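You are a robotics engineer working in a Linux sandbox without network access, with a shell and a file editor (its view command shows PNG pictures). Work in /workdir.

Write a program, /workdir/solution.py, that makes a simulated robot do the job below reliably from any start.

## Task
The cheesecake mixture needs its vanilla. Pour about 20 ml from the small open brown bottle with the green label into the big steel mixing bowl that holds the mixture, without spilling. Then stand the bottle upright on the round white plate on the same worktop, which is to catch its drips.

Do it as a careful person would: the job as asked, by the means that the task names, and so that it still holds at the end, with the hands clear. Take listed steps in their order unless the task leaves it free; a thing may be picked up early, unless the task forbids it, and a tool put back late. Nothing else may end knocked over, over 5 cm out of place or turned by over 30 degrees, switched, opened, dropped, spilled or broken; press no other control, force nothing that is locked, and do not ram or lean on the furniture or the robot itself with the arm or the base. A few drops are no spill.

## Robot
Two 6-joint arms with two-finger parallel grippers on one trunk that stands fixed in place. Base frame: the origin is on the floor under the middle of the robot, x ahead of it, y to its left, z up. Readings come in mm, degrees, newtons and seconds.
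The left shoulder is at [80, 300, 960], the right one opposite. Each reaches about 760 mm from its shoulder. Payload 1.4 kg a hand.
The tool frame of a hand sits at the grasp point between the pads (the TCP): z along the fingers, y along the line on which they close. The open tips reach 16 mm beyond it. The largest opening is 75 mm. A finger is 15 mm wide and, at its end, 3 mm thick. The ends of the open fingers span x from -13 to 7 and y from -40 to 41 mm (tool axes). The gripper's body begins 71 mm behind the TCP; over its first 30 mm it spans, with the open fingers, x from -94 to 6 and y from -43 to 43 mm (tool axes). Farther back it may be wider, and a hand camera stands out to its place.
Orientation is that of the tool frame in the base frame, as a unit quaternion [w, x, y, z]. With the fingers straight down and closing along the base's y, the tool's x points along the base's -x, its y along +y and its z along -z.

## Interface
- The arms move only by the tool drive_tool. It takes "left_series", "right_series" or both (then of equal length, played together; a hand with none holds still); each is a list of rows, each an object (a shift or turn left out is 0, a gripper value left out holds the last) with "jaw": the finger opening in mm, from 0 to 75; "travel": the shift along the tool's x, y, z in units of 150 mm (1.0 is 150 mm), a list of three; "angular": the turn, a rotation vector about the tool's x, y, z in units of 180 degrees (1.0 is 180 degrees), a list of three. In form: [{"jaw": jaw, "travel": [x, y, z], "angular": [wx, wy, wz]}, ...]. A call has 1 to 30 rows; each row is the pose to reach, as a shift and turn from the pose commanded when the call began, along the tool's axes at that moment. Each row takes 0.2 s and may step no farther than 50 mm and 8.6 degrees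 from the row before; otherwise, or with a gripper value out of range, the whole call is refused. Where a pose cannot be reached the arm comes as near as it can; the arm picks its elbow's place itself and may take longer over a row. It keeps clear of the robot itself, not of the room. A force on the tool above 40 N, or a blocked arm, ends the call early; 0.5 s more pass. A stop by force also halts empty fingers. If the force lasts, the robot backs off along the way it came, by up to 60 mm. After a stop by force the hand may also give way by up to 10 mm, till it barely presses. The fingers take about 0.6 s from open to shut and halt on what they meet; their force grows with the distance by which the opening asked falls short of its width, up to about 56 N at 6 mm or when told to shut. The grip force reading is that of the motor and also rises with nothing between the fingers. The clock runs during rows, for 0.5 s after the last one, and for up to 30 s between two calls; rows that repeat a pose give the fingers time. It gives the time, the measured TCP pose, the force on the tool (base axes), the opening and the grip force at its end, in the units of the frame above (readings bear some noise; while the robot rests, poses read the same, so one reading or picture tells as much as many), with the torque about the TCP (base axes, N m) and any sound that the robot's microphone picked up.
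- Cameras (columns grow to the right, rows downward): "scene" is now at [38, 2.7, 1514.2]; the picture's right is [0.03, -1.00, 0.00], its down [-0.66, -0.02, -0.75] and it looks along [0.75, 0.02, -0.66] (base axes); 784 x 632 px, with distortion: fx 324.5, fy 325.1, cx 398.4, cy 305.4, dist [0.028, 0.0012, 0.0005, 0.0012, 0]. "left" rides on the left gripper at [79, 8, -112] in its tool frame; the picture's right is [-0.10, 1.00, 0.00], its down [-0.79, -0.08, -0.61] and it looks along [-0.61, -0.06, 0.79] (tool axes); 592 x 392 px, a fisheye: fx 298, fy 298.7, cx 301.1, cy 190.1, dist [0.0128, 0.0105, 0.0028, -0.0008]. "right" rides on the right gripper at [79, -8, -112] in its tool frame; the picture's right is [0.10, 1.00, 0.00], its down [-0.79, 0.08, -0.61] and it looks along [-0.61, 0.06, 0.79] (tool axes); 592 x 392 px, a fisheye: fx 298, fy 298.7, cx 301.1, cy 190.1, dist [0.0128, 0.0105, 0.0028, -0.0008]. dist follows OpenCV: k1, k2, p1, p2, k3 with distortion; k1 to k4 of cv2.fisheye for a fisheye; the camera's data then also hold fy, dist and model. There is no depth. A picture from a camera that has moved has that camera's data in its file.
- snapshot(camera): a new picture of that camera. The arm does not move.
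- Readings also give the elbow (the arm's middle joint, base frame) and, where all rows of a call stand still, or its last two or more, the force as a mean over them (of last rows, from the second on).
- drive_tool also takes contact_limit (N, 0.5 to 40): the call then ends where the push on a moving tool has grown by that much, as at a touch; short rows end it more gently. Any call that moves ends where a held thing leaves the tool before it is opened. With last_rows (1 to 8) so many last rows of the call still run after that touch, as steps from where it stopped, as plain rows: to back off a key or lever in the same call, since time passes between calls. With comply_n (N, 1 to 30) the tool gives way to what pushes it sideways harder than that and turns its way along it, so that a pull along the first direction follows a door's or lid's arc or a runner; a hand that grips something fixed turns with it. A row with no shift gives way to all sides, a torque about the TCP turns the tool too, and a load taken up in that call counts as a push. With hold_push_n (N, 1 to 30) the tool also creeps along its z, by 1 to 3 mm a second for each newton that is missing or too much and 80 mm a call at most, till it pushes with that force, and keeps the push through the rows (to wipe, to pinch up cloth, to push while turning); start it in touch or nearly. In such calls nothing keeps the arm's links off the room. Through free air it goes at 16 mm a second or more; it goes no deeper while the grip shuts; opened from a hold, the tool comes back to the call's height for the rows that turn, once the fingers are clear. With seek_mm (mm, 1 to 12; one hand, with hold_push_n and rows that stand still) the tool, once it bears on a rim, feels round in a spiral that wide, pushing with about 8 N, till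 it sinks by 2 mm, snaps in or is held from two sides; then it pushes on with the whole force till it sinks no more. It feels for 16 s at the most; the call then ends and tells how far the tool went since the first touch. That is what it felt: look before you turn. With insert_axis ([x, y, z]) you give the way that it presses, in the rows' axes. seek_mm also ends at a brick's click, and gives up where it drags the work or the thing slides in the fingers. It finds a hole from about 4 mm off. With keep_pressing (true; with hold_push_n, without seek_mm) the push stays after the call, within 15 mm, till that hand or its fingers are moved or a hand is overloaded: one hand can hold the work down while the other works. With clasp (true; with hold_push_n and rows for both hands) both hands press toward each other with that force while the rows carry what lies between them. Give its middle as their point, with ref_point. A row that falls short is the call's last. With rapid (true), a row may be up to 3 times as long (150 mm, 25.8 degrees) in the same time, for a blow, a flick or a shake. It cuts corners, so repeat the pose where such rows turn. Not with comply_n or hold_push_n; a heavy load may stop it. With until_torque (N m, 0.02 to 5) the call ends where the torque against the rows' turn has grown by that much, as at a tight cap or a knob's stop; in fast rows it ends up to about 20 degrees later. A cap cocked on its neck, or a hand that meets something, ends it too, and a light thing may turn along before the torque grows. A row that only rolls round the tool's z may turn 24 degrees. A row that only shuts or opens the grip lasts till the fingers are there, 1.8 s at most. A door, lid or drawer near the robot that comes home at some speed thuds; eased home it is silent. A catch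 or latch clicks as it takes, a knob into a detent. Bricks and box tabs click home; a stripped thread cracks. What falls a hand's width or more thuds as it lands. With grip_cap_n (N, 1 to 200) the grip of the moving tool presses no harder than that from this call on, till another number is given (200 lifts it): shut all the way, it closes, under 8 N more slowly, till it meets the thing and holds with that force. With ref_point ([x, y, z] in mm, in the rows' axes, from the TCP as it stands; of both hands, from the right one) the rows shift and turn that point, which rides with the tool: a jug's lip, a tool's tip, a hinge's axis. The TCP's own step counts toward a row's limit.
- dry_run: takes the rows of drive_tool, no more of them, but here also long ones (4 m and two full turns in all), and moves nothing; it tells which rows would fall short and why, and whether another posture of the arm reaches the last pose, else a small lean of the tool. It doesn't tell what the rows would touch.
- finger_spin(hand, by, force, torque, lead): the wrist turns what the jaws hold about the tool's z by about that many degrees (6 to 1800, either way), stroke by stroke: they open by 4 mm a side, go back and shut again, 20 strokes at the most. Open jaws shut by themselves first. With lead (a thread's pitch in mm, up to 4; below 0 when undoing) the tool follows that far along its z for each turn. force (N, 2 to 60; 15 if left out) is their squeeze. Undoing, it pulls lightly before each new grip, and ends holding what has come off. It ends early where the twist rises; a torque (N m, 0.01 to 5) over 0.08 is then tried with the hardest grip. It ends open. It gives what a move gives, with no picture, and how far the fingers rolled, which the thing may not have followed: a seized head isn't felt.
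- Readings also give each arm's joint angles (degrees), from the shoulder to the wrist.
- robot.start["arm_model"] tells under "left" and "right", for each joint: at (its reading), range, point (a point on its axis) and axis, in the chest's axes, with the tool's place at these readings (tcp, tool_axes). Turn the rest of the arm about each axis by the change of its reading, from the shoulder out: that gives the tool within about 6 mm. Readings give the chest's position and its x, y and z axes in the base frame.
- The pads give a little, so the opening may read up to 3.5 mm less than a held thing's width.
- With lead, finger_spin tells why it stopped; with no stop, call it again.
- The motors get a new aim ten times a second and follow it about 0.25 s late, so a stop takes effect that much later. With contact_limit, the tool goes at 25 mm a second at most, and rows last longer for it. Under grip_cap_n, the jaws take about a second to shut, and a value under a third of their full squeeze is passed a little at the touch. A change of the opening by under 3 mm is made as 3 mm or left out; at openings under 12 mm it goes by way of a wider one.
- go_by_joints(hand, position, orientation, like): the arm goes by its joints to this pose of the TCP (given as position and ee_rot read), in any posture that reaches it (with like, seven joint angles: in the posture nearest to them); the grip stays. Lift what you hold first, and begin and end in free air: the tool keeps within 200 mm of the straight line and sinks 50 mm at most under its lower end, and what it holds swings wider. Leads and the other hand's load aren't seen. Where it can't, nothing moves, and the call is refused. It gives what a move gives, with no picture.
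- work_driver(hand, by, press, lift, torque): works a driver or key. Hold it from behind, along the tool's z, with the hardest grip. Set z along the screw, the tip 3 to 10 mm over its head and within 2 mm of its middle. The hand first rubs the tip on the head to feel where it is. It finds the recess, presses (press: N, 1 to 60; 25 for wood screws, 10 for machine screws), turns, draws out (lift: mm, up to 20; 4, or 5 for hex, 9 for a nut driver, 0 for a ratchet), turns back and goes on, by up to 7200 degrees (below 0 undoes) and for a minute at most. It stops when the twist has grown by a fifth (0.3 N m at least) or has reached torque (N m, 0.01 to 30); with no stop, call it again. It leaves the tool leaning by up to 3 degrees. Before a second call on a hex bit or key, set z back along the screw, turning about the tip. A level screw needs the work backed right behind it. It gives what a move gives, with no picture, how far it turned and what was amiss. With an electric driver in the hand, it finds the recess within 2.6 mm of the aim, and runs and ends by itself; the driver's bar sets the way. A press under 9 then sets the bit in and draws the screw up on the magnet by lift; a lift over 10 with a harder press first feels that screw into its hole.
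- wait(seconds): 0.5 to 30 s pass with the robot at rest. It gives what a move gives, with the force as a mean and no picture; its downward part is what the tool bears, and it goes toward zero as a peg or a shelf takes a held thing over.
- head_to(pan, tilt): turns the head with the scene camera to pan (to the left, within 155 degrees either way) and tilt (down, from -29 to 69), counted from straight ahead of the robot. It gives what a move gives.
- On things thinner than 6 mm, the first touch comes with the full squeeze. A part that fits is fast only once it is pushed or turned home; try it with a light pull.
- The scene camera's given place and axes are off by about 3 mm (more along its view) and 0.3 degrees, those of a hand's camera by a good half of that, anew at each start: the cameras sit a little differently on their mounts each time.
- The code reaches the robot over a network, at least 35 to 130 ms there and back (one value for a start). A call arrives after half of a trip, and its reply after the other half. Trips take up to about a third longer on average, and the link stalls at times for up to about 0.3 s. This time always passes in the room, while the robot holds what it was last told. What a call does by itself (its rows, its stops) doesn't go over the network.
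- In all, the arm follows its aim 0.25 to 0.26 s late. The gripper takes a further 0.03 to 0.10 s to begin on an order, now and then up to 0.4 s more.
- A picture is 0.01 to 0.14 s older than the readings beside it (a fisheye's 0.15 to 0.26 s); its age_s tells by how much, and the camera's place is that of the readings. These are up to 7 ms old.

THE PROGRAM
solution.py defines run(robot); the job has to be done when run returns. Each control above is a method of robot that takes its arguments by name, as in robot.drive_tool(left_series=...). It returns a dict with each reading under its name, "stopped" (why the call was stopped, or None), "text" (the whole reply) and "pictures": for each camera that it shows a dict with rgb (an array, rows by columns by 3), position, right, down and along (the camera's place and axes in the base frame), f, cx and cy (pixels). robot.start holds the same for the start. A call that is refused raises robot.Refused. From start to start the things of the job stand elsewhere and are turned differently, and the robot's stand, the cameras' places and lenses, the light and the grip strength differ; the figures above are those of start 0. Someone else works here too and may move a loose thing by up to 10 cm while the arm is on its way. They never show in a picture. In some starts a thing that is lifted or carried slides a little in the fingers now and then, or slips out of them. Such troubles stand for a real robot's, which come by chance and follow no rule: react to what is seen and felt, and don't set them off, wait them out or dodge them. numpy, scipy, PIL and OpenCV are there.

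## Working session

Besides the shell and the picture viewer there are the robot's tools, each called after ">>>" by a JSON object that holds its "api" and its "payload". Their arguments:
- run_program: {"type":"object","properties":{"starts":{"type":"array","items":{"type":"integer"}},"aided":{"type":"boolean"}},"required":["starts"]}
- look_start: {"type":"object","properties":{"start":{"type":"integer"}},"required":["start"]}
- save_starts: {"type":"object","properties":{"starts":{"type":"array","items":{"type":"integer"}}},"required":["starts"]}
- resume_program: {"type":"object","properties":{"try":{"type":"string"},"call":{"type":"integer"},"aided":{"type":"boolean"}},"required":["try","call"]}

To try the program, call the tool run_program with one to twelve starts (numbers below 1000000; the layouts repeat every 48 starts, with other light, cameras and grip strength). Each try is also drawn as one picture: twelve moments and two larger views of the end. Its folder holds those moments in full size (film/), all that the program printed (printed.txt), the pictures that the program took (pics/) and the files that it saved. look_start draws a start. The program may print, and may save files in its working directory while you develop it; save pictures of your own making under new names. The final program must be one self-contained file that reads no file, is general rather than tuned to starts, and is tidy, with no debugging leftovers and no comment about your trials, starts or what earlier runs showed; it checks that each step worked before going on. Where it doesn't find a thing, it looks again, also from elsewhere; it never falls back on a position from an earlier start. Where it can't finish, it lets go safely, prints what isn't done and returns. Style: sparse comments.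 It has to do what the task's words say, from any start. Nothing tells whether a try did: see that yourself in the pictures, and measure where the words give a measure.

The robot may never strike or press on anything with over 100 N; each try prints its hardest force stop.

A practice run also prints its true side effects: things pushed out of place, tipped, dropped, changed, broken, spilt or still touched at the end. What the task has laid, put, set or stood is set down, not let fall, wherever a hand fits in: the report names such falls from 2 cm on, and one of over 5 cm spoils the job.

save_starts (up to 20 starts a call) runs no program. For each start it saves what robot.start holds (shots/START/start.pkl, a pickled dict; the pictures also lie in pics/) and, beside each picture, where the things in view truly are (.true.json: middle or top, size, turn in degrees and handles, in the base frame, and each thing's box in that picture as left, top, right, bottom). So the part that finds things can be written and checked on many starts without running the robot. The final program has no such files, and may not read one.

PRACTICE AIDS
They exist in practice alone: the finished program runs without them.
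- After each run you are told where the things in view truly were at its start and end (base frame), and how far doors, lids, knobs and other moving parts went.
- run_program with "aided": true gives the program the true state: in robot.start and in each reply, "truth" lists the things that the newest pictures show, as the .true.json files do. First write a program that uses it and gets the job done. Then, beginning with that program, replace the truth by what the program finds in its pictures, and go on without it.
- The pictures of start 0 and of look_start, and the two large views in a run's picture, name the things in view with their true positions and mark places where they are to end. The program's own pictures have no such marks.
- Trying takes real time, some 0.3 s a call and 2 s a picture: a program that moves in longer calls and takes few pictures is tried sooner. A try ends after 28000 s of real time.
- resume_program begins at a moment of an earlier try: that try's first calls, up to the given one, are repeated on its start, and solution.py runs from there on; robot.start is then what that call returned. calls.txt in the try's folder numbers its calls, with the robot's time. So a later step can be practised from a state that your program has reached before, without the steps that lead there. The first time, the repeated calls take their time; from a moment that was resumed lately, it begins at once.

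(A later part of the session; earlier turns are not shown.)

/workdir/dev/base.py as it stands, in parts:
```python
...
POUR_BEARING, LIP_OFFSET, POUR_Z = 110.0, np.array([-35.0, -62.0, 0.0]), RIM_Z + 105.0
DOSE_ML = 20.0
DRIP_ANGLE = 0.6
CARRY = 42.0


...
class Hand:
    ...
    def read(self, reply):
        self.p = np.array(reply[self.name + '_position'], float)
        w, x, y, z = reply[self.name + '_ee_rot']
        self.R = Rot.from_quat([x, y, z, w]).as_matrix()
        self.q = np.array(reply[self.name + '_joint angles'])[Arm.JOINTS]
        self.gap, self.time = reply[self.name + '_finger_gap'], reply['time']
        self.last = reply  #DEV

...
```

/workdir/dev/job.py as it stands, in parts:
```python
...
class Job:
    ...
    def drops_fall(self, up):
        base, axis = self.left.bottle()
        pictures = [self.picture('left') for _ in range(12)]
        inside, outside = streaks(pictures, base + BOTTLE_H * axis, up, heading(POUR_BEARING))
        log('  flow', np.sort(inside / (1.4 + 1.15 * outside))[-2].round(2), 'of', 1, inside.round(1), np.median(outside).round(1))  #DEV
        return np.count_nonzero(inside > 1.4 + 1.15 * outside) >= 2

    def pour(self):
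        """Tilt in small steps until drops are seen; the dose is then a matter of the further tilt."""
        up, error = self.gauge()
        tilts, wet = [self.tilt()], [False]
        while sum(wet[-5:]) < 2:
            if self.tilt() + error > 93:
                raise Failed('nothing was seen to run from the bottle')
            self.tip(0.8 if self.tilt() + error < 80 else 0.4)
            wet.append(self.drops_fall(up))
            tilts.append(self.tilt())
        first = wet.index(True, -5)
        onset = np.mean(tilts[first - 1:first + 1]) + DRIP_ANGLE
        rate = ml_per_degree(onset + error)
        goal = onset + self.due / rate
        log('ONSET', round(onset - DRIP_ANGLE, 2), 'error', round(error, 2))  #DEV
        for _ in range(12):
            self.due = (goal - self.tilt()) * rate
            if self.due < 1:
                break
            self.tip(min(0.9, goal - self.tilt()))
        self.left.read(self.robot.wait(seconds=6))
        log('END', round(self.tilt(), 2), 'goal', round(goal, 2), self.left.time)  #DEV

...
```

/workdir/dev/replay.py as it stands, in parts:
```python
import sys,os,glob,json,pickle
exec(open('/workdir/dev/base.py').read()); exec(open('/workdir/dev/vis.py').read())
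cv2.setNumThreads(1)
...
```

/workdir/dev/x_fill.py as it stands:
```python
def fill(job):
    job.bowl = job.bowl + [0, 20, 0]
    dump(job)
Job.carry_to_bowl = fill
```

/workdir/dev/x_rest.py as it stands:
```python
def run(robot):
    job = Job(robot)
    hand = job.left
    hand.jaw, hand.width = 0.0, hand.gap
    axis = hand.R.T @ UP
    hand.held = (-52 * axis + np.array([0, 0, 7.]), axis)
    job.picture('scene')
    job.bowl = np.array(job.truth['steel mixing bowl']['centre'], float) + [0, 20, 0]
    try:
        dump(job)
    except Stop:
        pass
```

```bash
cd /workdir && python3 - <<'EOF'
s=open('dev/job.py').read()
s=s.replace("""        return np.count_nonzero(inside > 1.4 + 1.15 * outside) >= 2
""","""        signs = inside / (1.4 + 1.15 * outside)
        return signs.max() > 1.8 or np.count_nonzero(signs > 1) >= 2
""")
s=s.replace("""        first = wet.index(True, -5)
        onset = np.mean(tilts[first - 1:first + 1]) + DRIP_ANGLE
""","""        onset = tilts[wet.index(True, -5)] + DRIP_ANGLE
""")
open('dev/job.py','w').write(s)
s=open('dev/base.py').read()
s=s.replace("""DOSE_ML = 20.0
DRIP_ANGLE = 0.6
CARRY = 42.0
""","""DOSE_ML, CARRY = 20.0, 42.0

# The first drops slop over a little before the level reaches the lip.
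DRIP_ANGLE = 0.25
""")
open('dev/base.py','w').write(s)
EOF
python3 dev/build.py final && cp solution.py dev/final_v10.py && diff dev/final_v9.py solution.py; python3 -c "
w=[False,False,True]; print(w.index(True,-5))"
```

```text
23,25c23,26
< DOSE_ML = 20.0
< DRIP_ANGLE = 0.6
< CARRY = 42.0
---
> DOSE_ML, CARRY = 20.0, 42.0
> 
> # The first drops slop over a little before the level reaches the lip.
> DRIP_ANGLE = 0.25
697c698,699
<         return np.count_nonzero(inside > 1.4 + 1.15 * outside) >= 2
---
>         signs = inside / (1.4 + 1.15 * outside)
>         return signs.max() > 1.8 or np.count_nonzero(signs > 1) >= 2
709,710c711
<         first = wet.index(True, -5)
<         onset = np.mean(tilts[first - 1:first + 1]) + DRIP_ANGLE
---
>         onset = tilts[wet.index(True, -5)] + DRIP_ANGLE
2
```

>>> {"api": "run_program", "payload": {"starts": [145,149,152,154,155,157,160,166,167,175]}}

```text
start 145: the program ran to its end; ended at 137 s after 253 calls; force stops 0; side effects: none; picture: runs/046_start145/film.png
truly, at the start (base frame, mm): vanilla extract bottle middle [549.0, 106.0, 962.0], turned -88.0 degrees; steel mixing bowl middle [685.0, 266.0, 973.0], turned -45.0 degrees; side plate middle [697.0, -187.0, 910.0], turned 126.0 degrees; hand mixer middle [463.0, 361.0, 1002.0], turned -26.0 degrees; beater middle [563.0, 294.0, 1057.0], turned 64.0 degrees; beater middle [579.0, 326.0, 1057.0], turned 64.0 degrees; front left ring key middle [678.0, 162.0, 903.0], slid to -0.0 (shut 0.0, open 2.0); back left ring key middle [697.0, 144.0, 903.0], slid to -0.0 (shut 0.0, open 2.0); front right ring key middle [715.0, 125.0, 903.0], slid to -0.0 (shut 0.0, open 2.0); back right ring key middle [733.0, 107.0, 903.0], slid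 to -0.0 (shut 0.0, open 2.0); right pan cupboard door middle [427.0, 321.0, 509.0], turned to 0.0 degrees (shut 0.0, open 92.0); hob minus key middle [759.0, 81.0, 903.0], slid to -0.0 (shut 0.0, open 2.0); bamboo chopping board middle [642.0, 542.0, 911.0], turned -47.0 degrees; hob plus key middle [779.0, 61.0, 903.0], slid to -0.0 (shut 0.0, open 2.0); strawberry middle [617.0, 589.0, 941.0], turned -25.0 degrees; top baking drawer middle [799.0, -170.0, 756.0], slid to 0.0 (shut 0.0, open 380.0)
truly, at the end (base frame, mm): vanilla extract bottle middle [696.0, -183.0, 968.0], turned -141.0 degrees; steel mixing bowl middle [685.0, 266.0, 973.0], turned -45.0 degrees; side plate middle [697.0, -187.0, 910.0], turned 126.0 degrees; mixer speed switch middle [403.0, 390.0, 1014.0], slid to -0.0 (shut 0.0, open 21.0); hand mixer middle [463.0, 361.0, 1002.0], turned -26.0 degrees; beater middle [563.0, 294.0, 1057.0], turned 64.0 degrees; beater middle [579.0, 326.0, 1057.0], turned 64.0 degrees; front left ring key middle [678.0, 162.0, 903.0], slid to -0.0 (shut 0.0, open 2.0); back left ring key middle [697.0, 144.0, 903.0], slid to -0.0 (shut 0.0, open 2.0); dessert glass middle [414.0, 688.0, 941.0], turned -45.0 degrees; front right ring key middle [715.0, 125.0, 903.0], slid to -0.0 (shut 0.0, open 2.0); bamboo chopping board middle [642.0, 542.0, 911.0], turned -47.0 degrees
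truly, parts that move: front left ring key slides from 0 (shut) to 2 (open) mm: -0 at the start, -0 to -0 on the way, -0 at the end; back left ring key slides from 0 (shut) to 2 (open) mm: -0 at the start, -0 to -0 on the way, -0 at the end; front right ring key slides from 0 (shut) to 2 (open) mm: -0 at the start, -0 to -0 on the way, -0 at the end; back right ring key slides from 0 (shut) to 2 (open) mm: -0 at the start, -0 to -0 on the way, -0 at the end; right pan cupboard door turns from 0 (shut) to 92 (open) degrees: 0 at the start, 0 to 0 on the way, 0 at the end; hob minus key slides from 0 (shut) to 2 (open) mm: -0 at the start, -0 to -0 on the way, -0 at the end; hob plus key slides from 0 (shut) to 2 (open) mm: -0 at the start, -0 to -0 on the way, -0 at the end; top baking drawer slides from 0 (shut) to 380 (open) mm: 0 at the start, 0 to 0 on the way, 0 at the end
The vanilla is poured and the bottle stands on the plate.

start 149: the program ran to its end; ended at 175 s after 358 calls; force stops 0; side effects: none; picture: runs/046_start149/film.png
truly, at the start (base frame, mm): vanilla extract bottle middle [470.0, -83.0, 962.0], turned -130.0 degrees; steel mixing bowl middle [649.0, 231.0, 973.0], turned -45.0 degrees; side plate middle [626.0, -228.0, 910.0], turned -18.0 degrees; mixer speed switch middle [368.0, 355.0, 1014.0], slid to -0.0 (shut 0.0, open 21.0); hand mixer middle [428.0, 326.0, 1002.0], turned -26.0 degrees; beater middle [528.0, 258.0, 1057.0], turned 64.0 degrees; beater middle [543.0, 291.0, 1057.0], turned 64.0 degrees; front left ring key middle [643.0, 127.0, 903.0], slid to -0.0 (shut 0.0, open 2.0); back left ring key middle [661.0, 108.0, 903.0], slid to -0.0 (shut 0.0, open 2.0); right pan cupboard door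 middle [391.0, 286.0, 509.0], turned to 0.0 degrees (shut 0.0, open 92.0); top baking drawer middle [764.0, -205.0, 756.0], slid to 0.0 (shut 0.0, open 380.0); bamboo chopping board middle [607.0, 507.0, 911.0], turned -47.0 degrees; front right ring key middle [680.0, 90.0, 903.0], slid to -0.0 (shut 0.0, open 2.0); black bottle cap middle [785.0, -148.0, 908.0], turned -45.0 degrees; strawberry middle [582.0, 554.0, 941.0], turned -25.0 degrees; back right ring key middle [698.0, 71.0, 903.0], slid to -0.0 (shut 0.0, open 2.0)
truly, at the end (base frame, mm): vanilla extract bottle middle [635.0, -228.0, 968.0], turned -144.0 degrees; steel mixing bowl middle [649.0, 231.0, 973.0], turned -45.0 degrees; side plate middle [627.0, -228.0, 910.0], turned -18.0 degrees; mixer speed switch middle [368.0, 355.0, 1014.0], slid to -0.0 (shut 0.0, open 21.0); hand mixer middle [428.0, 326.0, 1002.0], turned -26.0 degrees; beater middle [528.0, 258.0, 1057.0], turned 64.0 degrees; beater middle [543.0, 291.0, 1057.0], turned 64.0 degrees; front left ring key middle [643.0, 127.0, 903.0], slid to -0.0 (shut 0.0, open 2.0); bamboo chopping board middle [607.0, 507.0, 911.0], turned -47.0 degrees; back left ring key middle [661.0, 108.0, 903.0], slid to -0.0 (shut 0.0, open 2.0); strawberry middle [582.0, 554.0, 941.0], turned -25.0 degrees; front right ring key middle [680.0, 90.0, 903.0], slid to -0.0 (shut 0.0, open 2.0); back right ring key middle [698.0, 71.0, 903.0], slid to -0.0 (shut 0.0, open 2.0)
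truly, parts that move: mixer speed switch slides from 0 (shut) to 21 (open) mm: -0 at the start, -0 to -0 on the way, -0 at the end; front left ring key slides from 0 (shut) to 2 (open) mm: -0 at the start, -0 to -0 on the way, -0 at the end; back left ring key slides from 0 (shut) to 2 (open) mm: -0 at the start, -0 to -0 on the way, -0 at the end; right pan cupboard door turns from 0 (shut) to 92 (open) degrees: 0 at the start, 0 to 0 on the way, 0 at the end; top baking drawer slides from 0 (shut) to 380 (open) mm: 0 at the start, 0 to 0 on the way, 0 at the end; front right ring key slides from 0 (shut) to 2 (open) mm: -0 at the start, -0 to -0 on the way, -0 at the end; back right ring key slides from 0 (shut) to 2 (open) mm: -0 at the start, -0 to -0 on the way, -0 at the end; hob minus key slides from 0 (shut) to 2 (open) mm: -0 at the start, -0 to -0 on the way, -0 at the end
the bottle slid down to its neck; trying again
The vanilla is poured and the bottle stands on the plate.

start 152: the program ran to its end; ended at 199 s after 410 calls; force stops 0; side effects: none; picture: runs/046_start152/film.png
truly, at the start (base frame, mm): vanilla extract bottle middle [540.0, -59.0, 962.0], turned -81.0 degrees; steel mixing bowl middle [649.0, 231.0, 973.0], turned -45.0 degrees; side plate middle [638.0, -232.0, 910.0], turned 125.0 degrees; mixer speed switch middle [368.0, 355.0, 1014.0], slid to -0.0 (shut 0.0, open 21.0); hand mixer middle [428.0, 326.0, 1002.0], turned -26.0 degrees; beater middle [528.0, 258.0, 1057.0], turned 64.0 degrees; beater middle [543.0, 291.0, 1057.0], turned 64.0 degrees; front left ring key middle [643.0, 127.0, 903.0], slid to -0.0 (shut 0.0, open 2.0); back left ring key middle [661.0, 108.0, 903.0], slid to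 -0.0 (shut 0.0, open 2.0); right pan cupboard door middle [391.0, 286.0, 509.0], turned to 0.0 degrees (shut 0.0, open 92.0); top baking drawer middle [764.0, -205.0, 756.0], slid to 0.0 (shut 0.0, open 380.0); bamboo chopping board middle [607.0, 507.0, 911.0], turned -47.0 degrees; front right ring key middle [680.0, 90.0, 903.0], slid to -0.0 (shut 0.0, open 2.0); dessert glass middle [378.0, 653.0, 941.0], turned -45.0 degrees; black bottle cap middle [785.0, -148.0, 908.0], turned -45.0 degrees; strawberry middle [582.0, 554.0, 941.0], turned -25.0 degrees
truly, at the end (base frame, mm): vanilla extract bottle middle [646.0, -228.0, 968.0], turned -100.0 degrees; steel mixing bowl middle [649.0, 231.0, 973.0], turned -45.0 degrees; side plate middle [638.0, -232.0, 910.0], turned 125.0 degrees; hand mixer middle [428.0, 326.0, 1002.0], turned -26.0 degrees; beater middle [528.0, 258.0, 1057.0], turned 64.0 degrees; beater middle [543.0, 291.0, 1057.0], turned 64.0 degrees; front left ring key middle [643.0, 127.0, 903.0], slid to -0.0 (shut 0.0, open 2.0); dessert glass middle [378.0, 653.0, 941.0], turned -45.0 degrees; bamboo chopping board middle [607.0, 507.0, 911.0], turned -47.0 degrees; strawberry middle [582.0, 554.0, 941.0], turned -25.0 degrees; back left ring key middle [661.0, 108.0, 903.0], slid to -0.0 (shut 0.0, open 2.0); front right ring key middle [680.0, 90.0, 903.0], slid to -0.0 (shut 0.0, open 2.0)
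truly, parts that move: mixer speed switch slides from 0 (shut) to 21 (open) mm: -0 at the start, -0 to -0 on the way, -0 at the end; front left ring key slides from 0 (shut) to 2 (open) mm: -0 at the start, -0 to -0 on the way, -0 at the end; back left ring key slides from 0 (shut) to 2 (open) mm: -0 at the start, -0 to -0 on the way, -0 at the end; right pan cupboard door turns from 0 (shut) to 92 (open) degrees: 0 at the start, 0 to 0 on the way, 0 at the end; top baking drawer slides from 0 (shut) to 380 (open) mm: 0 at the start, 0 to 0 on the way, 0 at the end; front right ring key slides from 0 (shut) to 2 (open) mm: -0 at the start, -0 to -0 on the way, -0 at the end; back right ring key slides from 0 (shut) to 2 (open) mm: -0 at the start, -0 to -0 on the way, -0 at the end; hob minus key slides from 0 (shut) to 2 (open) mm: -0 at the start, -0 to -0 on the way, -0 at the end
the bottle slipped from the fingers; trying again
The vanilla is poured and the bottle stands on the plate.

start 154: the program ran to its end; ended at 189 s after 378 calls; force stops 0; side effects: none; picture: runs/046_start154/film.png
truly, at the start (base frame, mm): vanilla extract bottle middle [575.0, 94.0, 962.0], turned -105.0 degrees; steel mixing bowl middle [649.0, 302.0, 973.0], turned -45.0 degrees; side plate middle [623.0, -165.0, 910.0], turned -52.0 degrees; mixer speed switch middle [368.0, 425.0, 1014.0], slid to -0.0 (shut 0.0, open 21.0); hand mixer middle [428.0, 397.0, 1002.0], turned -26.0 degrees; beater middle [528.0, 329.0, 1057.0], turned 64.0 degrees; beater middle [543.0, 361.0, 1057.0], turned 64.0 degrees; front left ring key middle [643.0, 197.0, 903.0], slid to -0.0 (shut 0.0, open 2.0); back left ring key middle [661.0, 179.0, 903.0], slid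 to -0.0 (shut 0.0, open 2.0); right pan cupboard door middle [391.0, 357.0, 509.0], turned to 0.0 degrees (shut 0.0, open 92.0); front right ring key middle [680.0, 161.0, 903.0], slid to -0.0 (shut 0.0, open 2.0); bamboo chopping board middle [607.0, 577.0, 911.0], turned -47.0 degrees; back right ring key middle [698.0, 142.0, 903.0], slid to -0.0 (shut 0.0, open 2.0); top baking drawer middle [764.0, -134.0, 756.0], slid to 0.0 (shut 0.0, open 380.0); strawberry middle [582.0, 624.0, 941.0], turned -25.0 degrees; dessert glass middle [378.0, 723.0, 941.0], turned -45.0 degrees
truly, at the end (base frame, mm): vanilla extract bottle middle [629.0, -164.0, 968.0], turned -153.0 degrees; steel mixing bowl middle [649.0, 302.0, 973.0], turned -45.0 degrees; side plate middle [623.0, -165.0, 910.0], turned -52.0 degrees; hand mixer middle [428.0, 397.0, 1002.0], turned -26.0 degrees; beater middle [528.0, 329.0, 1057.0], turned 64.0 degrees; beater middle [543.0, 361.0, 1057.0], turned 64.0 degrees; front left ring key middle [643.0, 197.0, 903.0], slid to -0.0 (shut 0.0, open 2.0); back left ring key middle [661.0, 179.0, 903.0], slid to -0.0 (shut 0.0, open 2.0); front right ring key middle [680.0, 161.0, 903.0], slid to -0.0 (shut 0.0, open 2.0); back right ring key middle [698.0, 142.0, 903.0], slid to -0.0 (shut 0.0, open 2.0); bamboo chopping board middle [607.0, 577.0, 911.0], turned -47.0 degrees
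truly, parts that move: mixer speed switch slides from 0 (shut) to 21 (open) mm: -0 at the start, -0 to -0 on the way, -0 at the end; front left ring key slides from 0 (shut) to 2 (open) mm: -0 at the start, -0 to -0 on the way, -0 at the end; back left ring key slides from 0 (shut) to 2 (open) mm: -0 at the start, -0 to -0 on the way, -0 at the end; right pan cupboard door turns from 0 (shut) to 92 (open) degrees: 0 at the start, 0 to 0 on the way, 0 at the end; front right ring key slides from 0 (shut) to 2 (open) mm: -0 at the start, -0 to -0 on the way, -0 at the end; back right ring key slides from 0 (shut) to 2 (open) mm: -0 at the start, -0 to -0 on the way, -0 at the end; top baking drawer slides from 0 (shut) to 380 (open) mm: 0 at the start, 0 to 0 on the way, 0 at the end; hob plus key slides from 0 (shut) to 2 (open) mm: -0 at the start, -0 to -0 on the way, -0 at the end
the bottle slipped from the fingers; trying again
The vanilla is poured and the bottle stands on the plate.

start 155: the program ran to its end; ended at 187 s after 339 calls; force stops 0; side effects: none; picture: runs/046_start155/film.png
truly, at the start (base frame, mm): vanilla extract bottle middle [489.0, 27.0, 962.0], turned -84.0 degrees; steel mixing bowl middle [649.0, 302.0, 973.0], turned -45.0 degrees; side plate middle [690.0, -204.0, 910.0], turned 131.0 degrees; mixer speed switch middle [368.0, 425.0, 1014.0], slid to -0.0 (shut 0.0, open 21.0); hand mixer middle [428.0, 397.0, 1002.0], turned -26.0 degrees; beater middle [528.0, 329.0, 1057.0], turned 64.0 degrees; beater middle [543.0, 361.0, 1057.0], turned 64.0 degrees; front left ring key middle [643.0, 197.0, 903.0], slid to -0.0 (shut 0.0, open 2.0); back left ring key middle [661.0, 179.0, 903.0], slid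 to -0.0 (shut 0.0, open 2.0); right pan cupboard door middle [391.0, 357.0, 509.0], turned to 0.0 degrees (shut 0.0, open 92.0); front right ring key middle [680.0, 161.0, 903.0], slid to -0.0 (shut 0.0, open 2.0); bamboo chopping board middle [607.0, 577.0, 911.0], turned -47.0 degrees; back right ring key middle [698.0, 142.0, 903.0], slid to -0.0 (shut 0.0, open 2.0); top baking drawer middle [764.0, -134.0, 756.0], slid to 0.0 (shut 0.0, open 380.0); strawberry middle [582.0, 624.0, 941.0], turned -25.0 degrees; black bottle cap middle [785.0, -78.0, 908.0], turned -45.0 degrees
truly, at the end (base frame, mm): vanilla extract bottle middle [696.0, -197.0, 968.0], turned -95.0 degrees; steel mixing bowl middle [649.0, 302.0, 973.0], turned -45.0 degrees; side plate middle [690.0, -204.0, 910.0], turned 131.0 degrees; hand mixer middle [428.0, 397.0, 1002.0], turned -26.0 degrees; beater middle [528.0, 329.0, 1057.0], turned 64.0 degrees; beater middle [543.0, 361.0, 1057.0], turned 64.0 degrees; front left ring key middle [643.0, 197.0, 903.0], slid to -0.0 (shut 0.0, open 2.0); back left ring key middle [661.0, 179.0, 903.0], slid to -0.0 (shut 0.0, open 2.0); front right ring key middle [680.0, 161.0, 903.0], slid to -0.0 (shut 0.0, open 2.0); back right ring key middle [698.0, 142.0, 903.0], slid to -0.0 (shut 0.0, open 2.0); bamboo chopping board middle [607.0, 577.0, 911.0], turned -47.0 degrees
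truly, parts that move: mixer speed switch slides from 0 (shut) to 21 (open) mm: -0 at the start, -0 to -0 on the way, -0 at the end; front left ring key slides from 0 (shut) to 2 (open) mm: -0 at the start, -0 to -0 on the way, -0 at the end; back left ring key slides from 0 (shut) to 2 (open) mm: -0 at the start, -0 to -0 on the way, -0 at the end; right pan cupboard door turns from 0 (shut) to 92 (open) degrees: 0 at the start, 0 to 0 on the way, 0 at the end; front right ring key slides from 0 (shut) to 2 (open) mm: -0 at the start, -0 to -0 on the way, -0 at the end; back right ring key slides from 0 (shut) to 2 (open) mm: -0 at the start, -0 to -0 on the way, -0 at the end; top baking drawer slides from 0 (shut) to 380 (open) mm: 0 at the start, 0 to 0 on the way, 0 at the end; hob minus key slides from 0 (shut) to 2 (open) mm: -0 at the start, -0 to -0 on the way, -0 at the end
the bottle slid down to its neck; trying again
The vanilla is poured and the bottle stands on the plate.

start 157: the program ran to its end; ended at 130 s after 226 calls; force stops 0; side effects: none; picture: runs/046_start157/film.png
truly, at the start (base frame, mm): vanilla extract bottle middle [536.0, 33.0, 962.0], turned 174.0 degrees; steel mixing bowl middle [685.0, 266.0, 973.0], turned -45.0 degrees; side plate middle [614.0, -140.0, 910.0], turned 30.0 degrees; hand mixer middle [463.0, 361.0, 1002.0], turned -26.0 degrees; beater middle [563.0, 294.0, 1057.0], turned 64.0 degrees; beater middle [579.0, 326.0, 1057.0], turned 64.0 degrees; front left ring key middle [678.0, 162.0, 903.0], slid to -0.0 (shut 0.0, open 2.0); back left ring key middle [697.0, 144.0, 903.0], slid to -0.0 (shut 0.0, open 2.0); front right ring key middle [715.0, 125.0, 903.0], slid to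 -0.0 (shut 0.0, open 2.0); back right ring key middle [733.0, 107.0, 903.0], slid to -0.0 (shut 0.0, open 2.0); right pan cupboard door middle [427.0, 321.0, 509.0], turned to 0.0 degrees (shut 0.0, open 92.0); bamboo chopping board middle [642.0, 542.0, 911.0], turned -47.0 degrees; strawberry middle [617.0, 589.0, 941.0], turned -25.0 degrees; top baking drawer middle [799.0, -170.0, 756.0], slid to 0.0 (shut 0.0, open 380.0)
truly, at the end (base frame, mm): vanilla extract bottle middle [620.0, -139.0, 968.0], turned 155.0 degrees; steel mixing bowl middle [685.0, 266.0, 973.0], turned -45.0 degrees; side plate middle [614.0, -140.0, 910.0], turned 30.0 degrees; mixer speed switch middle [403.0, 390.0, 1014.0], slid to -0.0 (shut 0.0, open 21.0); beater eject button middle [409.0, 387.0, 1062.0], slid to -0.0 (shut 0.0, open 5.0); hand mixer middle [463.0, 361.0, 1002.0], turned -26.0 degrees; beater middle [563.0, 294.0, 1057.0], turned 64.0 degrees; beater middle [579.0, 326.0, 1057.0], turned 64.0 degrees; front left ring key middle [678.0, 162.0, 903.0], slid to -0.0 (shut 0.0, open 2.0); back left ring key middle [697.0, 144.0, 903.0], slid to -0.0 (shut 0.0, open 2.0); front right ring key middle [715.0, 125.0, 903.0], slid to -0.0 (shut 0.0, open 2.0); dessert glass middle [414.0, 688.0, 941.0], turned -45.0 degrees
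truly, parts that move: front left ring key slides from 0 (shut) to 2 (open) mm: -0 at the start, -0 to -0 on the way, -0 at the end; back left ring key slides from 0 (shut) to 2 (open) mm: -0 at the start, -0 to -0 on the way, -0 at the end; front right ring key slides from 0 (shut) to 2 (open) mm: -0 at the start, -0 to -0 on the way, -0 at the end; back right ring key slides from 0 (shut) to 2 (open) mm: -0 at the start, -0 to -0 on the way, -0 at the end; right pan cupboard door turns from 0 (shut) to 92 (open) degrees: 0 at the start, 0 to 0 on the way, 0 at the end; top baking drawer slides from 0 (shut) to 380 (open) mm: 0 at the start, 0 to 0 on the way, 0 at the end; hob minus key slides from 0 (shut) to 2 (open) mm: -0 at the start, -0 to -0 on the way, -0 at the end; hob plus key slides from 0 (shut) to 2 (open) mm: -0 at the start, -0 to -0 on the way, -0 at the end
The vanilla is poured and the bottle stands on the plate.

start 160: the program ran to its end; ended at 234 s after 400 calls; force stops 0; side effects: none; picture: runs/046_start160/film.png
truly, at the start (base frame, mm): vanilla extract bottle middle [526.0, -50.0, 962.0], turned 60.0 degrees; steel mixing bowl middle [685.0, 266.0, 973.0], turned -45.0 degrees; side plate middle [689.0, -180.0, 910.0], turned -134.0 degrees; hand mixer middle [463.0, 361.0, 1002.0], turned -26.0 degrees; beater middle [563.0, 294.0, 1057.0], turned 64.0 degrees; beater middle [579.0, 326.0, 1057.0], turned 64.0 degrees; front left ring key middle [678.0, 162.0, 903.0], slid to -0.0 (shut 0.0, open 2.0); back left ring key middle [697.0, 144.0, 903.0], slid to -0.0 (shut 0.0, open 2.0); hob minus key middle [759.0, 81.0, 903.0], slid to -0.0 (shut 0.0, open 2.0); right pan cupboard door middle [427.0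, 321.0, 509.0], turned to 0.0 degrees (shut 0.0, open 92.0); bamboo chopping board middle [642.0, 542.0, 911.0], turned -47.0 degrees; hob plus key middle [779.0, 61.0, 903.0], slid to -0.0 (shut 0.0, open 2.0); strawberry middle [617.0, 589.0, 941.0], turned -25.0 degrees; top baking drawer middle [799.0, -170.0, 756.0], slid to 0.0 (shut 0.0, open 380.0)
truly, at the end (base frame, mm): vanilla extract bottle middle [687.0, -180.0, 968.0], turned 56.0 degrees; steel mixing bowl middle [685.0, 266.0, 973.0], turned -45.0 degrees; side plate middle [689.0, -180.0, 910.0], turned -134.0 degrees; mixer speed switch middle [403.0, 390.0, 1014.0], slid to -0.0 (shut 0.0, open 21.0); beater eject button middle [409.0, 387.0, 1062.0], slid to -0.0 (shut 0.0, open 5.0); hand mixer middle [463.0, 361.0, 1002.0], turned -26.0 degrees; beater middle [563.0, 294.0, 1057.0], turned 64.0 degrees; beater middle [579.0, 326.0, 1057.0], turned 64.0 degrees; front left ring key middle [678.0, 162.0, 903.0], slid to -0.0 (shut 0.0, open 2.0); back left ring key middle [697.0, 144.0, 903.0], slid to -0.0 (shut 0.0, open 2.0); front right ring key middle [715.0, 125.0, 903.0], slid to -0.0 (shut 0.0, open 2.0); dessert glass middle [414.0, 688.0, 941.0], turned -45.0 degrees
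truly, parts that move: front left ring key slides from 0 (shut) to 2 (open) mm: -0 at the start, -0 to -0 on the way, -0 at the end; back left ring key slides from 0 (shut) to 2 (open) mm: -0 at the start, -0 to -0 on the way, -0 at the end; hob minus key slides from 0 (shut) to 2 (open) mm: -0 at the start, -0 to -0 on the way, -0 at the end; right pan cupboard door turns from 0 (shut) to 92 (open) degrees: 0 at the start, 0 to 0 on the way, 0 at the end; hob plus key slides from 0 (shut) to 2 (open) mm: -0 at the start, -0 to -0 on the way, -0 at the end; top baking drawer slides from 0 (shut) to 380 (open) mm: 0 at the start, 0 to 0 on the way, 0 at the end; front right ring key slides from 0 (shut) to 2 (open) mm: -0 at the start, -0 to -0 on the way, -0 at the end; back right ring key slides from 0 (shut) to 2 (open) mm: -0 at the start, -0 to -0 on the way, -0 at the end
the bottle has slid too far in the fingers; trying again
the bottle slid down to its neck; trying again
The vanilla is poured and the bottle stands on the plate.

start 166: the program ran to its end; ended at 150 s after 320 calls; force stops 0; side effects: none; picture: runs/046_start166/film.png
truly, at the start (base frame, mm): vanilla extract bottle middle [539.0, -30.0, 962.0], turned 23.0 degrees; steel mixing bowl middle [685.0, 266.0, 973.0], turned -45.0 degrees; side plate middle [647.0, -165.0, 910.0], turned -58.0 degrees; hand mixer middle [463.0, 361.0, 1002.0], turned -26.0 degrees; beater middle [563.0, 294.0, 1057.0], turned 64.0 degrees; beater middle [579.0, 326.0, 1057.0], turned 64.0 degrees; front left ring key middle [678.0, 162.0, 903.0], slid to -0.0 (shut 0.0, open 2.0); back left ring key middle [697.0, 144.0, 903.0], slid to -0.0 (shut 0.0, open 2.0); front right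 ring key middle [715.0, 125.0, 903.0], slid to -0.0 (shut 0.0, open 2.0); back right ring key middle [733.0, 107.0, 903.0], slid to -0.0 (shut 0.0, open 2.0); right pan cupboard door middle [427.0, 321.0, 509.0], turned to 0.0 degrees (shut 0.0, open 92.0); hob minus key middle [759.0, 81.0, 903.0], slid to -0.0 (shut 0.0, open 2.0); bamboo chopping board middle [642.0, 542.0, 911.0], turned -47.0 degrees; hob plus key middle [779.0, 61.0, 903.0], slid to -0.0 (shut 0.0, open 2.0); strawberry middle [617.0, 589.0, 941.0], turned -25.0 degrees; top baking drawer middle [799.0, -170.0, 756.0], slid to 0.0 (shut 0.0, open 380.0)
truly, at the end (base frame, mm): vanilla extract bottle middle [727.0, -213.0, 968.0], turned -10.0 degrees; steel mixing bowl middle [685.0, 266.0, 973.0], turned -45.0 degrees; side plate middle [724.0, -212.0, 910.0], turned -60.0 degrees; mixer speed switch middle [403.0, 390.0, 1014.0], slid to -0.0 (shut 0.0, open 21.0); hand mixer middle [463.0, 361.0, 1002.0], turned -26.0 degrees; beater middle [563.0, 294.0, 1057.0], turned 64.0 degrees; beater middle [579.0, 326.0, 1057.0], turned 64.0 degrees; front left ring key middle [678.0, 162.0, 903.0], slid to -0.0 (shut 0.0, open 2.0); back left ring key middle [697.0, 144.0, 903.0], slid to -0.0 (shut 0.0, open 2.0); front right ring key middle [715.0, 125.0, 903.0], slid to -0.0 (shut 0.0, open 2.0); dessert glass middle [414.0, 688.0, 941.0], turned -45.0 degrees; bamboo chopping board middle [642.0, 542.0, 911.0], turned -47.0 degrees
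truly, parts that move: front left ring key slides from 0 (shut) to 2 (open) mm: -0 at the start, -0 to -0 on the way, -0 at the end; back left ring key slides from 0 (shut) to 2 (open) mm: -0 at the start, -0 to -0 on the way, -0 at the end; front right ring key slides from 0 (shut) to 2 (open) mm: -0 at the start, -0 to -0 on the way, -0 at the end; back right ring key slides from 0 (shut) to 2 (open) mm: -0 at the start, -0 to -0 on the way, -0 at the end; right pan cupboard door turns from 0 (shut) to 92 (open) degrees: 0 at the start, 0 to 0 on the way, 0 at the end; hob minus key slides from 0 (shut) to 2 (open) mm: -0 at the start, -0 to -0 on the way, -0 at the end; hob plus key slides from 0 (shut) to 2 (open) mm: -0 at the start, -0 to -0 on the way, -0 at the end; top baking drawer slides from 0 (shut) to 380 (open) mm: 0 at the start, 0 to 0 on the way, 0 at the end
The vanilla is poured and the bottle stands on the plate.

start 167: the program ran to its end; ended at 210 s after 330 calls; force stops 0; side effects: none; picture: runs/046_start167/film.png
truly, at the start (base frame, mm): vanilla extract bottle middle [585.0, 107.0, 962.0], turned -87.0 degrees; steel mixing bowl middle [720.0, 302.0, 973.0], turned -45.0 degrees; side plate middle [668.0, -131.0, 910.0], turned 33.0 degrees; mixer speed switch middle [438.0, 425.0, 1014.0], slid to -0.0 (shut 0.0, open 21.0); hand mixer middle [498.0, 397.0, 1002.0], turned -26.0 degrees; beater eject button middle [444.0, 423.0, 1062.0], slid to -0.0 (shut 0.0, open 5.0); beater middle [599.0, 329.0, 1057.0], turned 64.0 degrees; beater middle [614.0, 361.0, 1057.0], turned 64.0 degrees; right pan cupboard door middle [462.0, 357.0, 509.0], turned to 0.0 degrees (shut 0.0, open 92.0); front left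 ring key middle [713.0, 197.0, 903.0], slid to -0.0 (shut 0.0, open 2.0); back left ring key middle [732.0, 179.0, 903.0], slid to -0.0 (shut 0.0, open 2.0)
truly, at the end (base frame, mm): vanilla extract bottle middle [673.0, -125.0, 968.0], turned -116.0 degrees; steel mixing bowl middle [720.0, 302.0, 973.0], turned -45.0 degrees; side plate middle [668.0, -131.0, 910.0], turned 33.0 degrees; mixer speed switch middle [438.0, 425.0, 1014.0], slid to -0.0 (shut 0.0, open 21.0); beater eject button middle [444.0, 423.0, 1062.0], slid to -0.0 (shut 0.0, open 5.0); hand mixer middle [498.0, 397.0, 1002.0], turned -26.0 degrees; beater middle [599.0, 329.0, 1057.0], turned 64.0 degrees; beater middle [614.0, 361.0, 1057.0], turned 64.0 degrees; front left ring key middle [713.0, 197.0, 903.0], slid to -0.0 (shut 0.0, open 2.0); back left ring key middle [732.0, 179.0, 903.0], slid to -0.0 (shut 0.0, open 2.0)
truly, parts that move: mixer speed switch slides from 0 (shut) to 21 (open) mm: -0 at the start, -0 to -0 on the way, -0 at the end; beater eject button slides from 0 (shut) to 5 (open) mm: -0 at the start, -0 to -0 on the way, -0 at the end; right pan cupboard door turns from 0 (shut) to 92 (open) degrees: 0 at the start, 0 to 0 on the way, 0 at the end; front left ring key slides from 0 (shut) to 2 (open) mm: -0 at the start, -0 to -0 on the way, -0 at the end; back left ring key slides from 0 (shut) to 2 (open) mm: -0 at the start, -0 to -0 on the way, -0 at the end; front right ring key slides from 0 (shut) to 2 (open) mm: -0 at the start, -0 to -0 on the way, -0 at the end; back right ring key slides from 0 (shut) to 2 (open) mm: -0 at the start, -0 to -0 on the way, -0 at the end; hob minus key slides from 0 (shut) to 2 (open) mm: -0 at the start, -0 to -0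 on the way, -0 at the end
the bottle slid down to its neck; trying again
The vanilla is poured and the bottle stands on the plate.

start 175: the program ran to its end; ended at 42 s after 37 calls; force stops 0; side effects: vanilla bottle tipped; spilled 7 ml or g; vanilla bottle was dropped, not set down; something was spilt; picture: runs/046_start175/film.png
truly, at the start (base frame, mm): vanilla extract bottle middle [552.0, 126.0, 962.0], turned -99.0 degrees; steel mixing bowl middle [685.0, 266.0, 973.0], turned -45.0 degrees; side plate middle [692.0, -227.0, 910.0], turned 114.0 degrees; hand mixer middle [463.0, 361.0, 1002.0], turned -26.0 degrees; beater middle [563.0, 294.0, 1057.0], turned 64.0 degrees; beater middle [579.0, 326.0, 1057.0], turned 64.0 degrees; back left ring key middle [697.0, 144.0, 903.0], slid to -0.0 (shut 0.0, open 2.0); front right ring key middle [715.0, 125.0, 903.0], slid to -0.0 (shut 0.0, open 2.0); back right ring key middle [733.0, 107.0, 903.0], slid to -0.0 (shut 0.0, open 2.0); right pan cupboard door middle [427.0, 321.0, 509.0], turned to 0.0 degrees (shut 0.0, open 92.0); hob minus key middle [759.0, 81.0, 903.0], slid to -0.0 (shut 0.0, open 2.0); bamboo chopping board middle [642.0, 542.0, 911.0], turned -47.0 degrees; hob plus key middle [779.0, 61.0, 903.0], slid to -0.0 (shut 0.0, open 2.0); strawberry middle [617.0, 589.0, 941.0], turned -25.0 degrees; top baking drawer middle [799.0, -170.0, 756.0], slid to 0.0 (shut 0.0, open 380.0)
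truly, at the end (base frame, mm): vanilla extract bottle middle [588.0, -25.0, 925.0], turned -171.0 degrees; steel mixing bowl middle [685.0, 266.0, 973.0], turned -45.0 degrees; side plate middle [692.0, -227.0, 910.0], turned 114.0 degrees; mixer speed switch middle [403.0, 390.0, 1014.0], slid to -0.0 (shut 0.0, open 21.0); beater eject button middle [409.0, 387.0, 1062.0], slid to -0.0 (shut 0.0, open 5.0); hand mixer middle [463.0, 361.0, 1002.0], turned -26.0 degrees; beater middle [563.0, 294.0, 1057.0], turned 64.0 degrees; beater middle [579.0, 326.0, 1057.0], turned 64.0 degrees; front left ring key middle [678.0, 162.0, 903.0], slid to -0.0 (shut 0.0, open 2.0); back left ring key middle [697.0, 144.0, 903.0], slid to -0.0 (shut 0.0, open 2.0); front right ring key middle [715.0, 125.0, 903.0], slid to -0.0 (shut 0.0, open 2.0); dessert glass middle [414.0, 688.0, 941.0], turned -45.0 degrees; bamboo chopping board middle [642.0, 542.0, 911.0], turned -47.0 degrees
truly, parts that move: back left ring key slides from 0 (shut) to 2 (open) mm: -0 at the start, -0 to -0 on the way, -0 at the end; front right ring key slides from 0 (shut) to 2 (open) mm: -0 at the start, -0 to -0 on the way, -0 at the end; back right ring key slides from 0 (shut) to 2 (open) mm: -0 at the start, -0 to -0 on the way, -0 at the end; right pan cupboard door turns from 0 (shut) to 92 (open) degrees: 0 at the start, 0 to 0 on the way, 0 at the end; hob minus key slides from 0 (shut) to 2 (open) mm: -0 at the start, -0 to -0 on the way, -0 at the end; hob plus key slides from 0 (shut) to 2 (open) mm: -0 at the start, -0 to -0 on the way, -0 at the end; top baking drawer slides from 0 (shut) to 380 (open) mm: 0 at the start, 0 to 0 on the way, 0 at the end; hob power key slides from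 0 (shut) to 2 (open) mm: -0 at the start, -0 to -0 on the way, -0 at the end
the bottle slipped from the fingers; trying again
Not done: the bottle is not standing on the plate and the vanilla is not poured, because the bottle is not seen standing.
```

```bash
cd /workdir; cmp solution.py dev/final_v10.py && echo same; ls runs | tail -30; cat runs/046_start175/calls.txt; cat runs/046_start175/printed.txt; wc -l solution.py
```

```text
same
037_start138
038_start139
039_start140
040_start141
041_start142
042_start143
043_start132
043_start133
043_start134
043_start135
043_start136
043_start137
043_start138
043_start139
043_start140
043_start141
043_start142
043_start143
044_start134
045_start134
046_start145
046_start149
046_start152
046_start154
046_start155
046_start157
046_start160
046_start166
046_start167
046_start175
1 1.6 s drive_tool
2 3.1 s drive_tool
3 3.1 s snapshot
4 6.3 s drive_tool
5 6.3 s snapshot
6 7.8 s drive_tool
7 7.8 s snapshot
8 9.6 s drive_tool
9 9.6 s snapshot
10 11.5 s drive_tool
11 11.5 s snapshot
12 12.6 s drive_tool
13 12.6 s snapshot
14 14.7 s drive_tool
15 14.8 s snapshot
16 16.4 s drive_tool
17 17.3 s drive_tool
18 17.4 s snapshot
19 17.6 s snapshot
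20 19.6 s drive_tool
21 19.6 s snapshot
22 22.2 s drive_tool
23 23.8 s drive_tool
24 25.1 s drive_tool
25 28.1 s drive_tool
26 28.1 s snapshot
27 30.5 s head_to
28 30.6 s snapshot
29 32.2 s head_to
30 32.3 s snapshot
31 34.2 s head_to
32 34.2 s snapshot
33 36.0 s head_to
34 36.0 s snapshot
35 38.9 s drive_tool
36 38.9 s snapshot
37 41.6 s drive_tool
the bottle slipped from the fingers; trying again
Not done: the bottle is not standing on the plate and the vanilla is not poured, because the bottle is not seen standing.
879 solution.py
```

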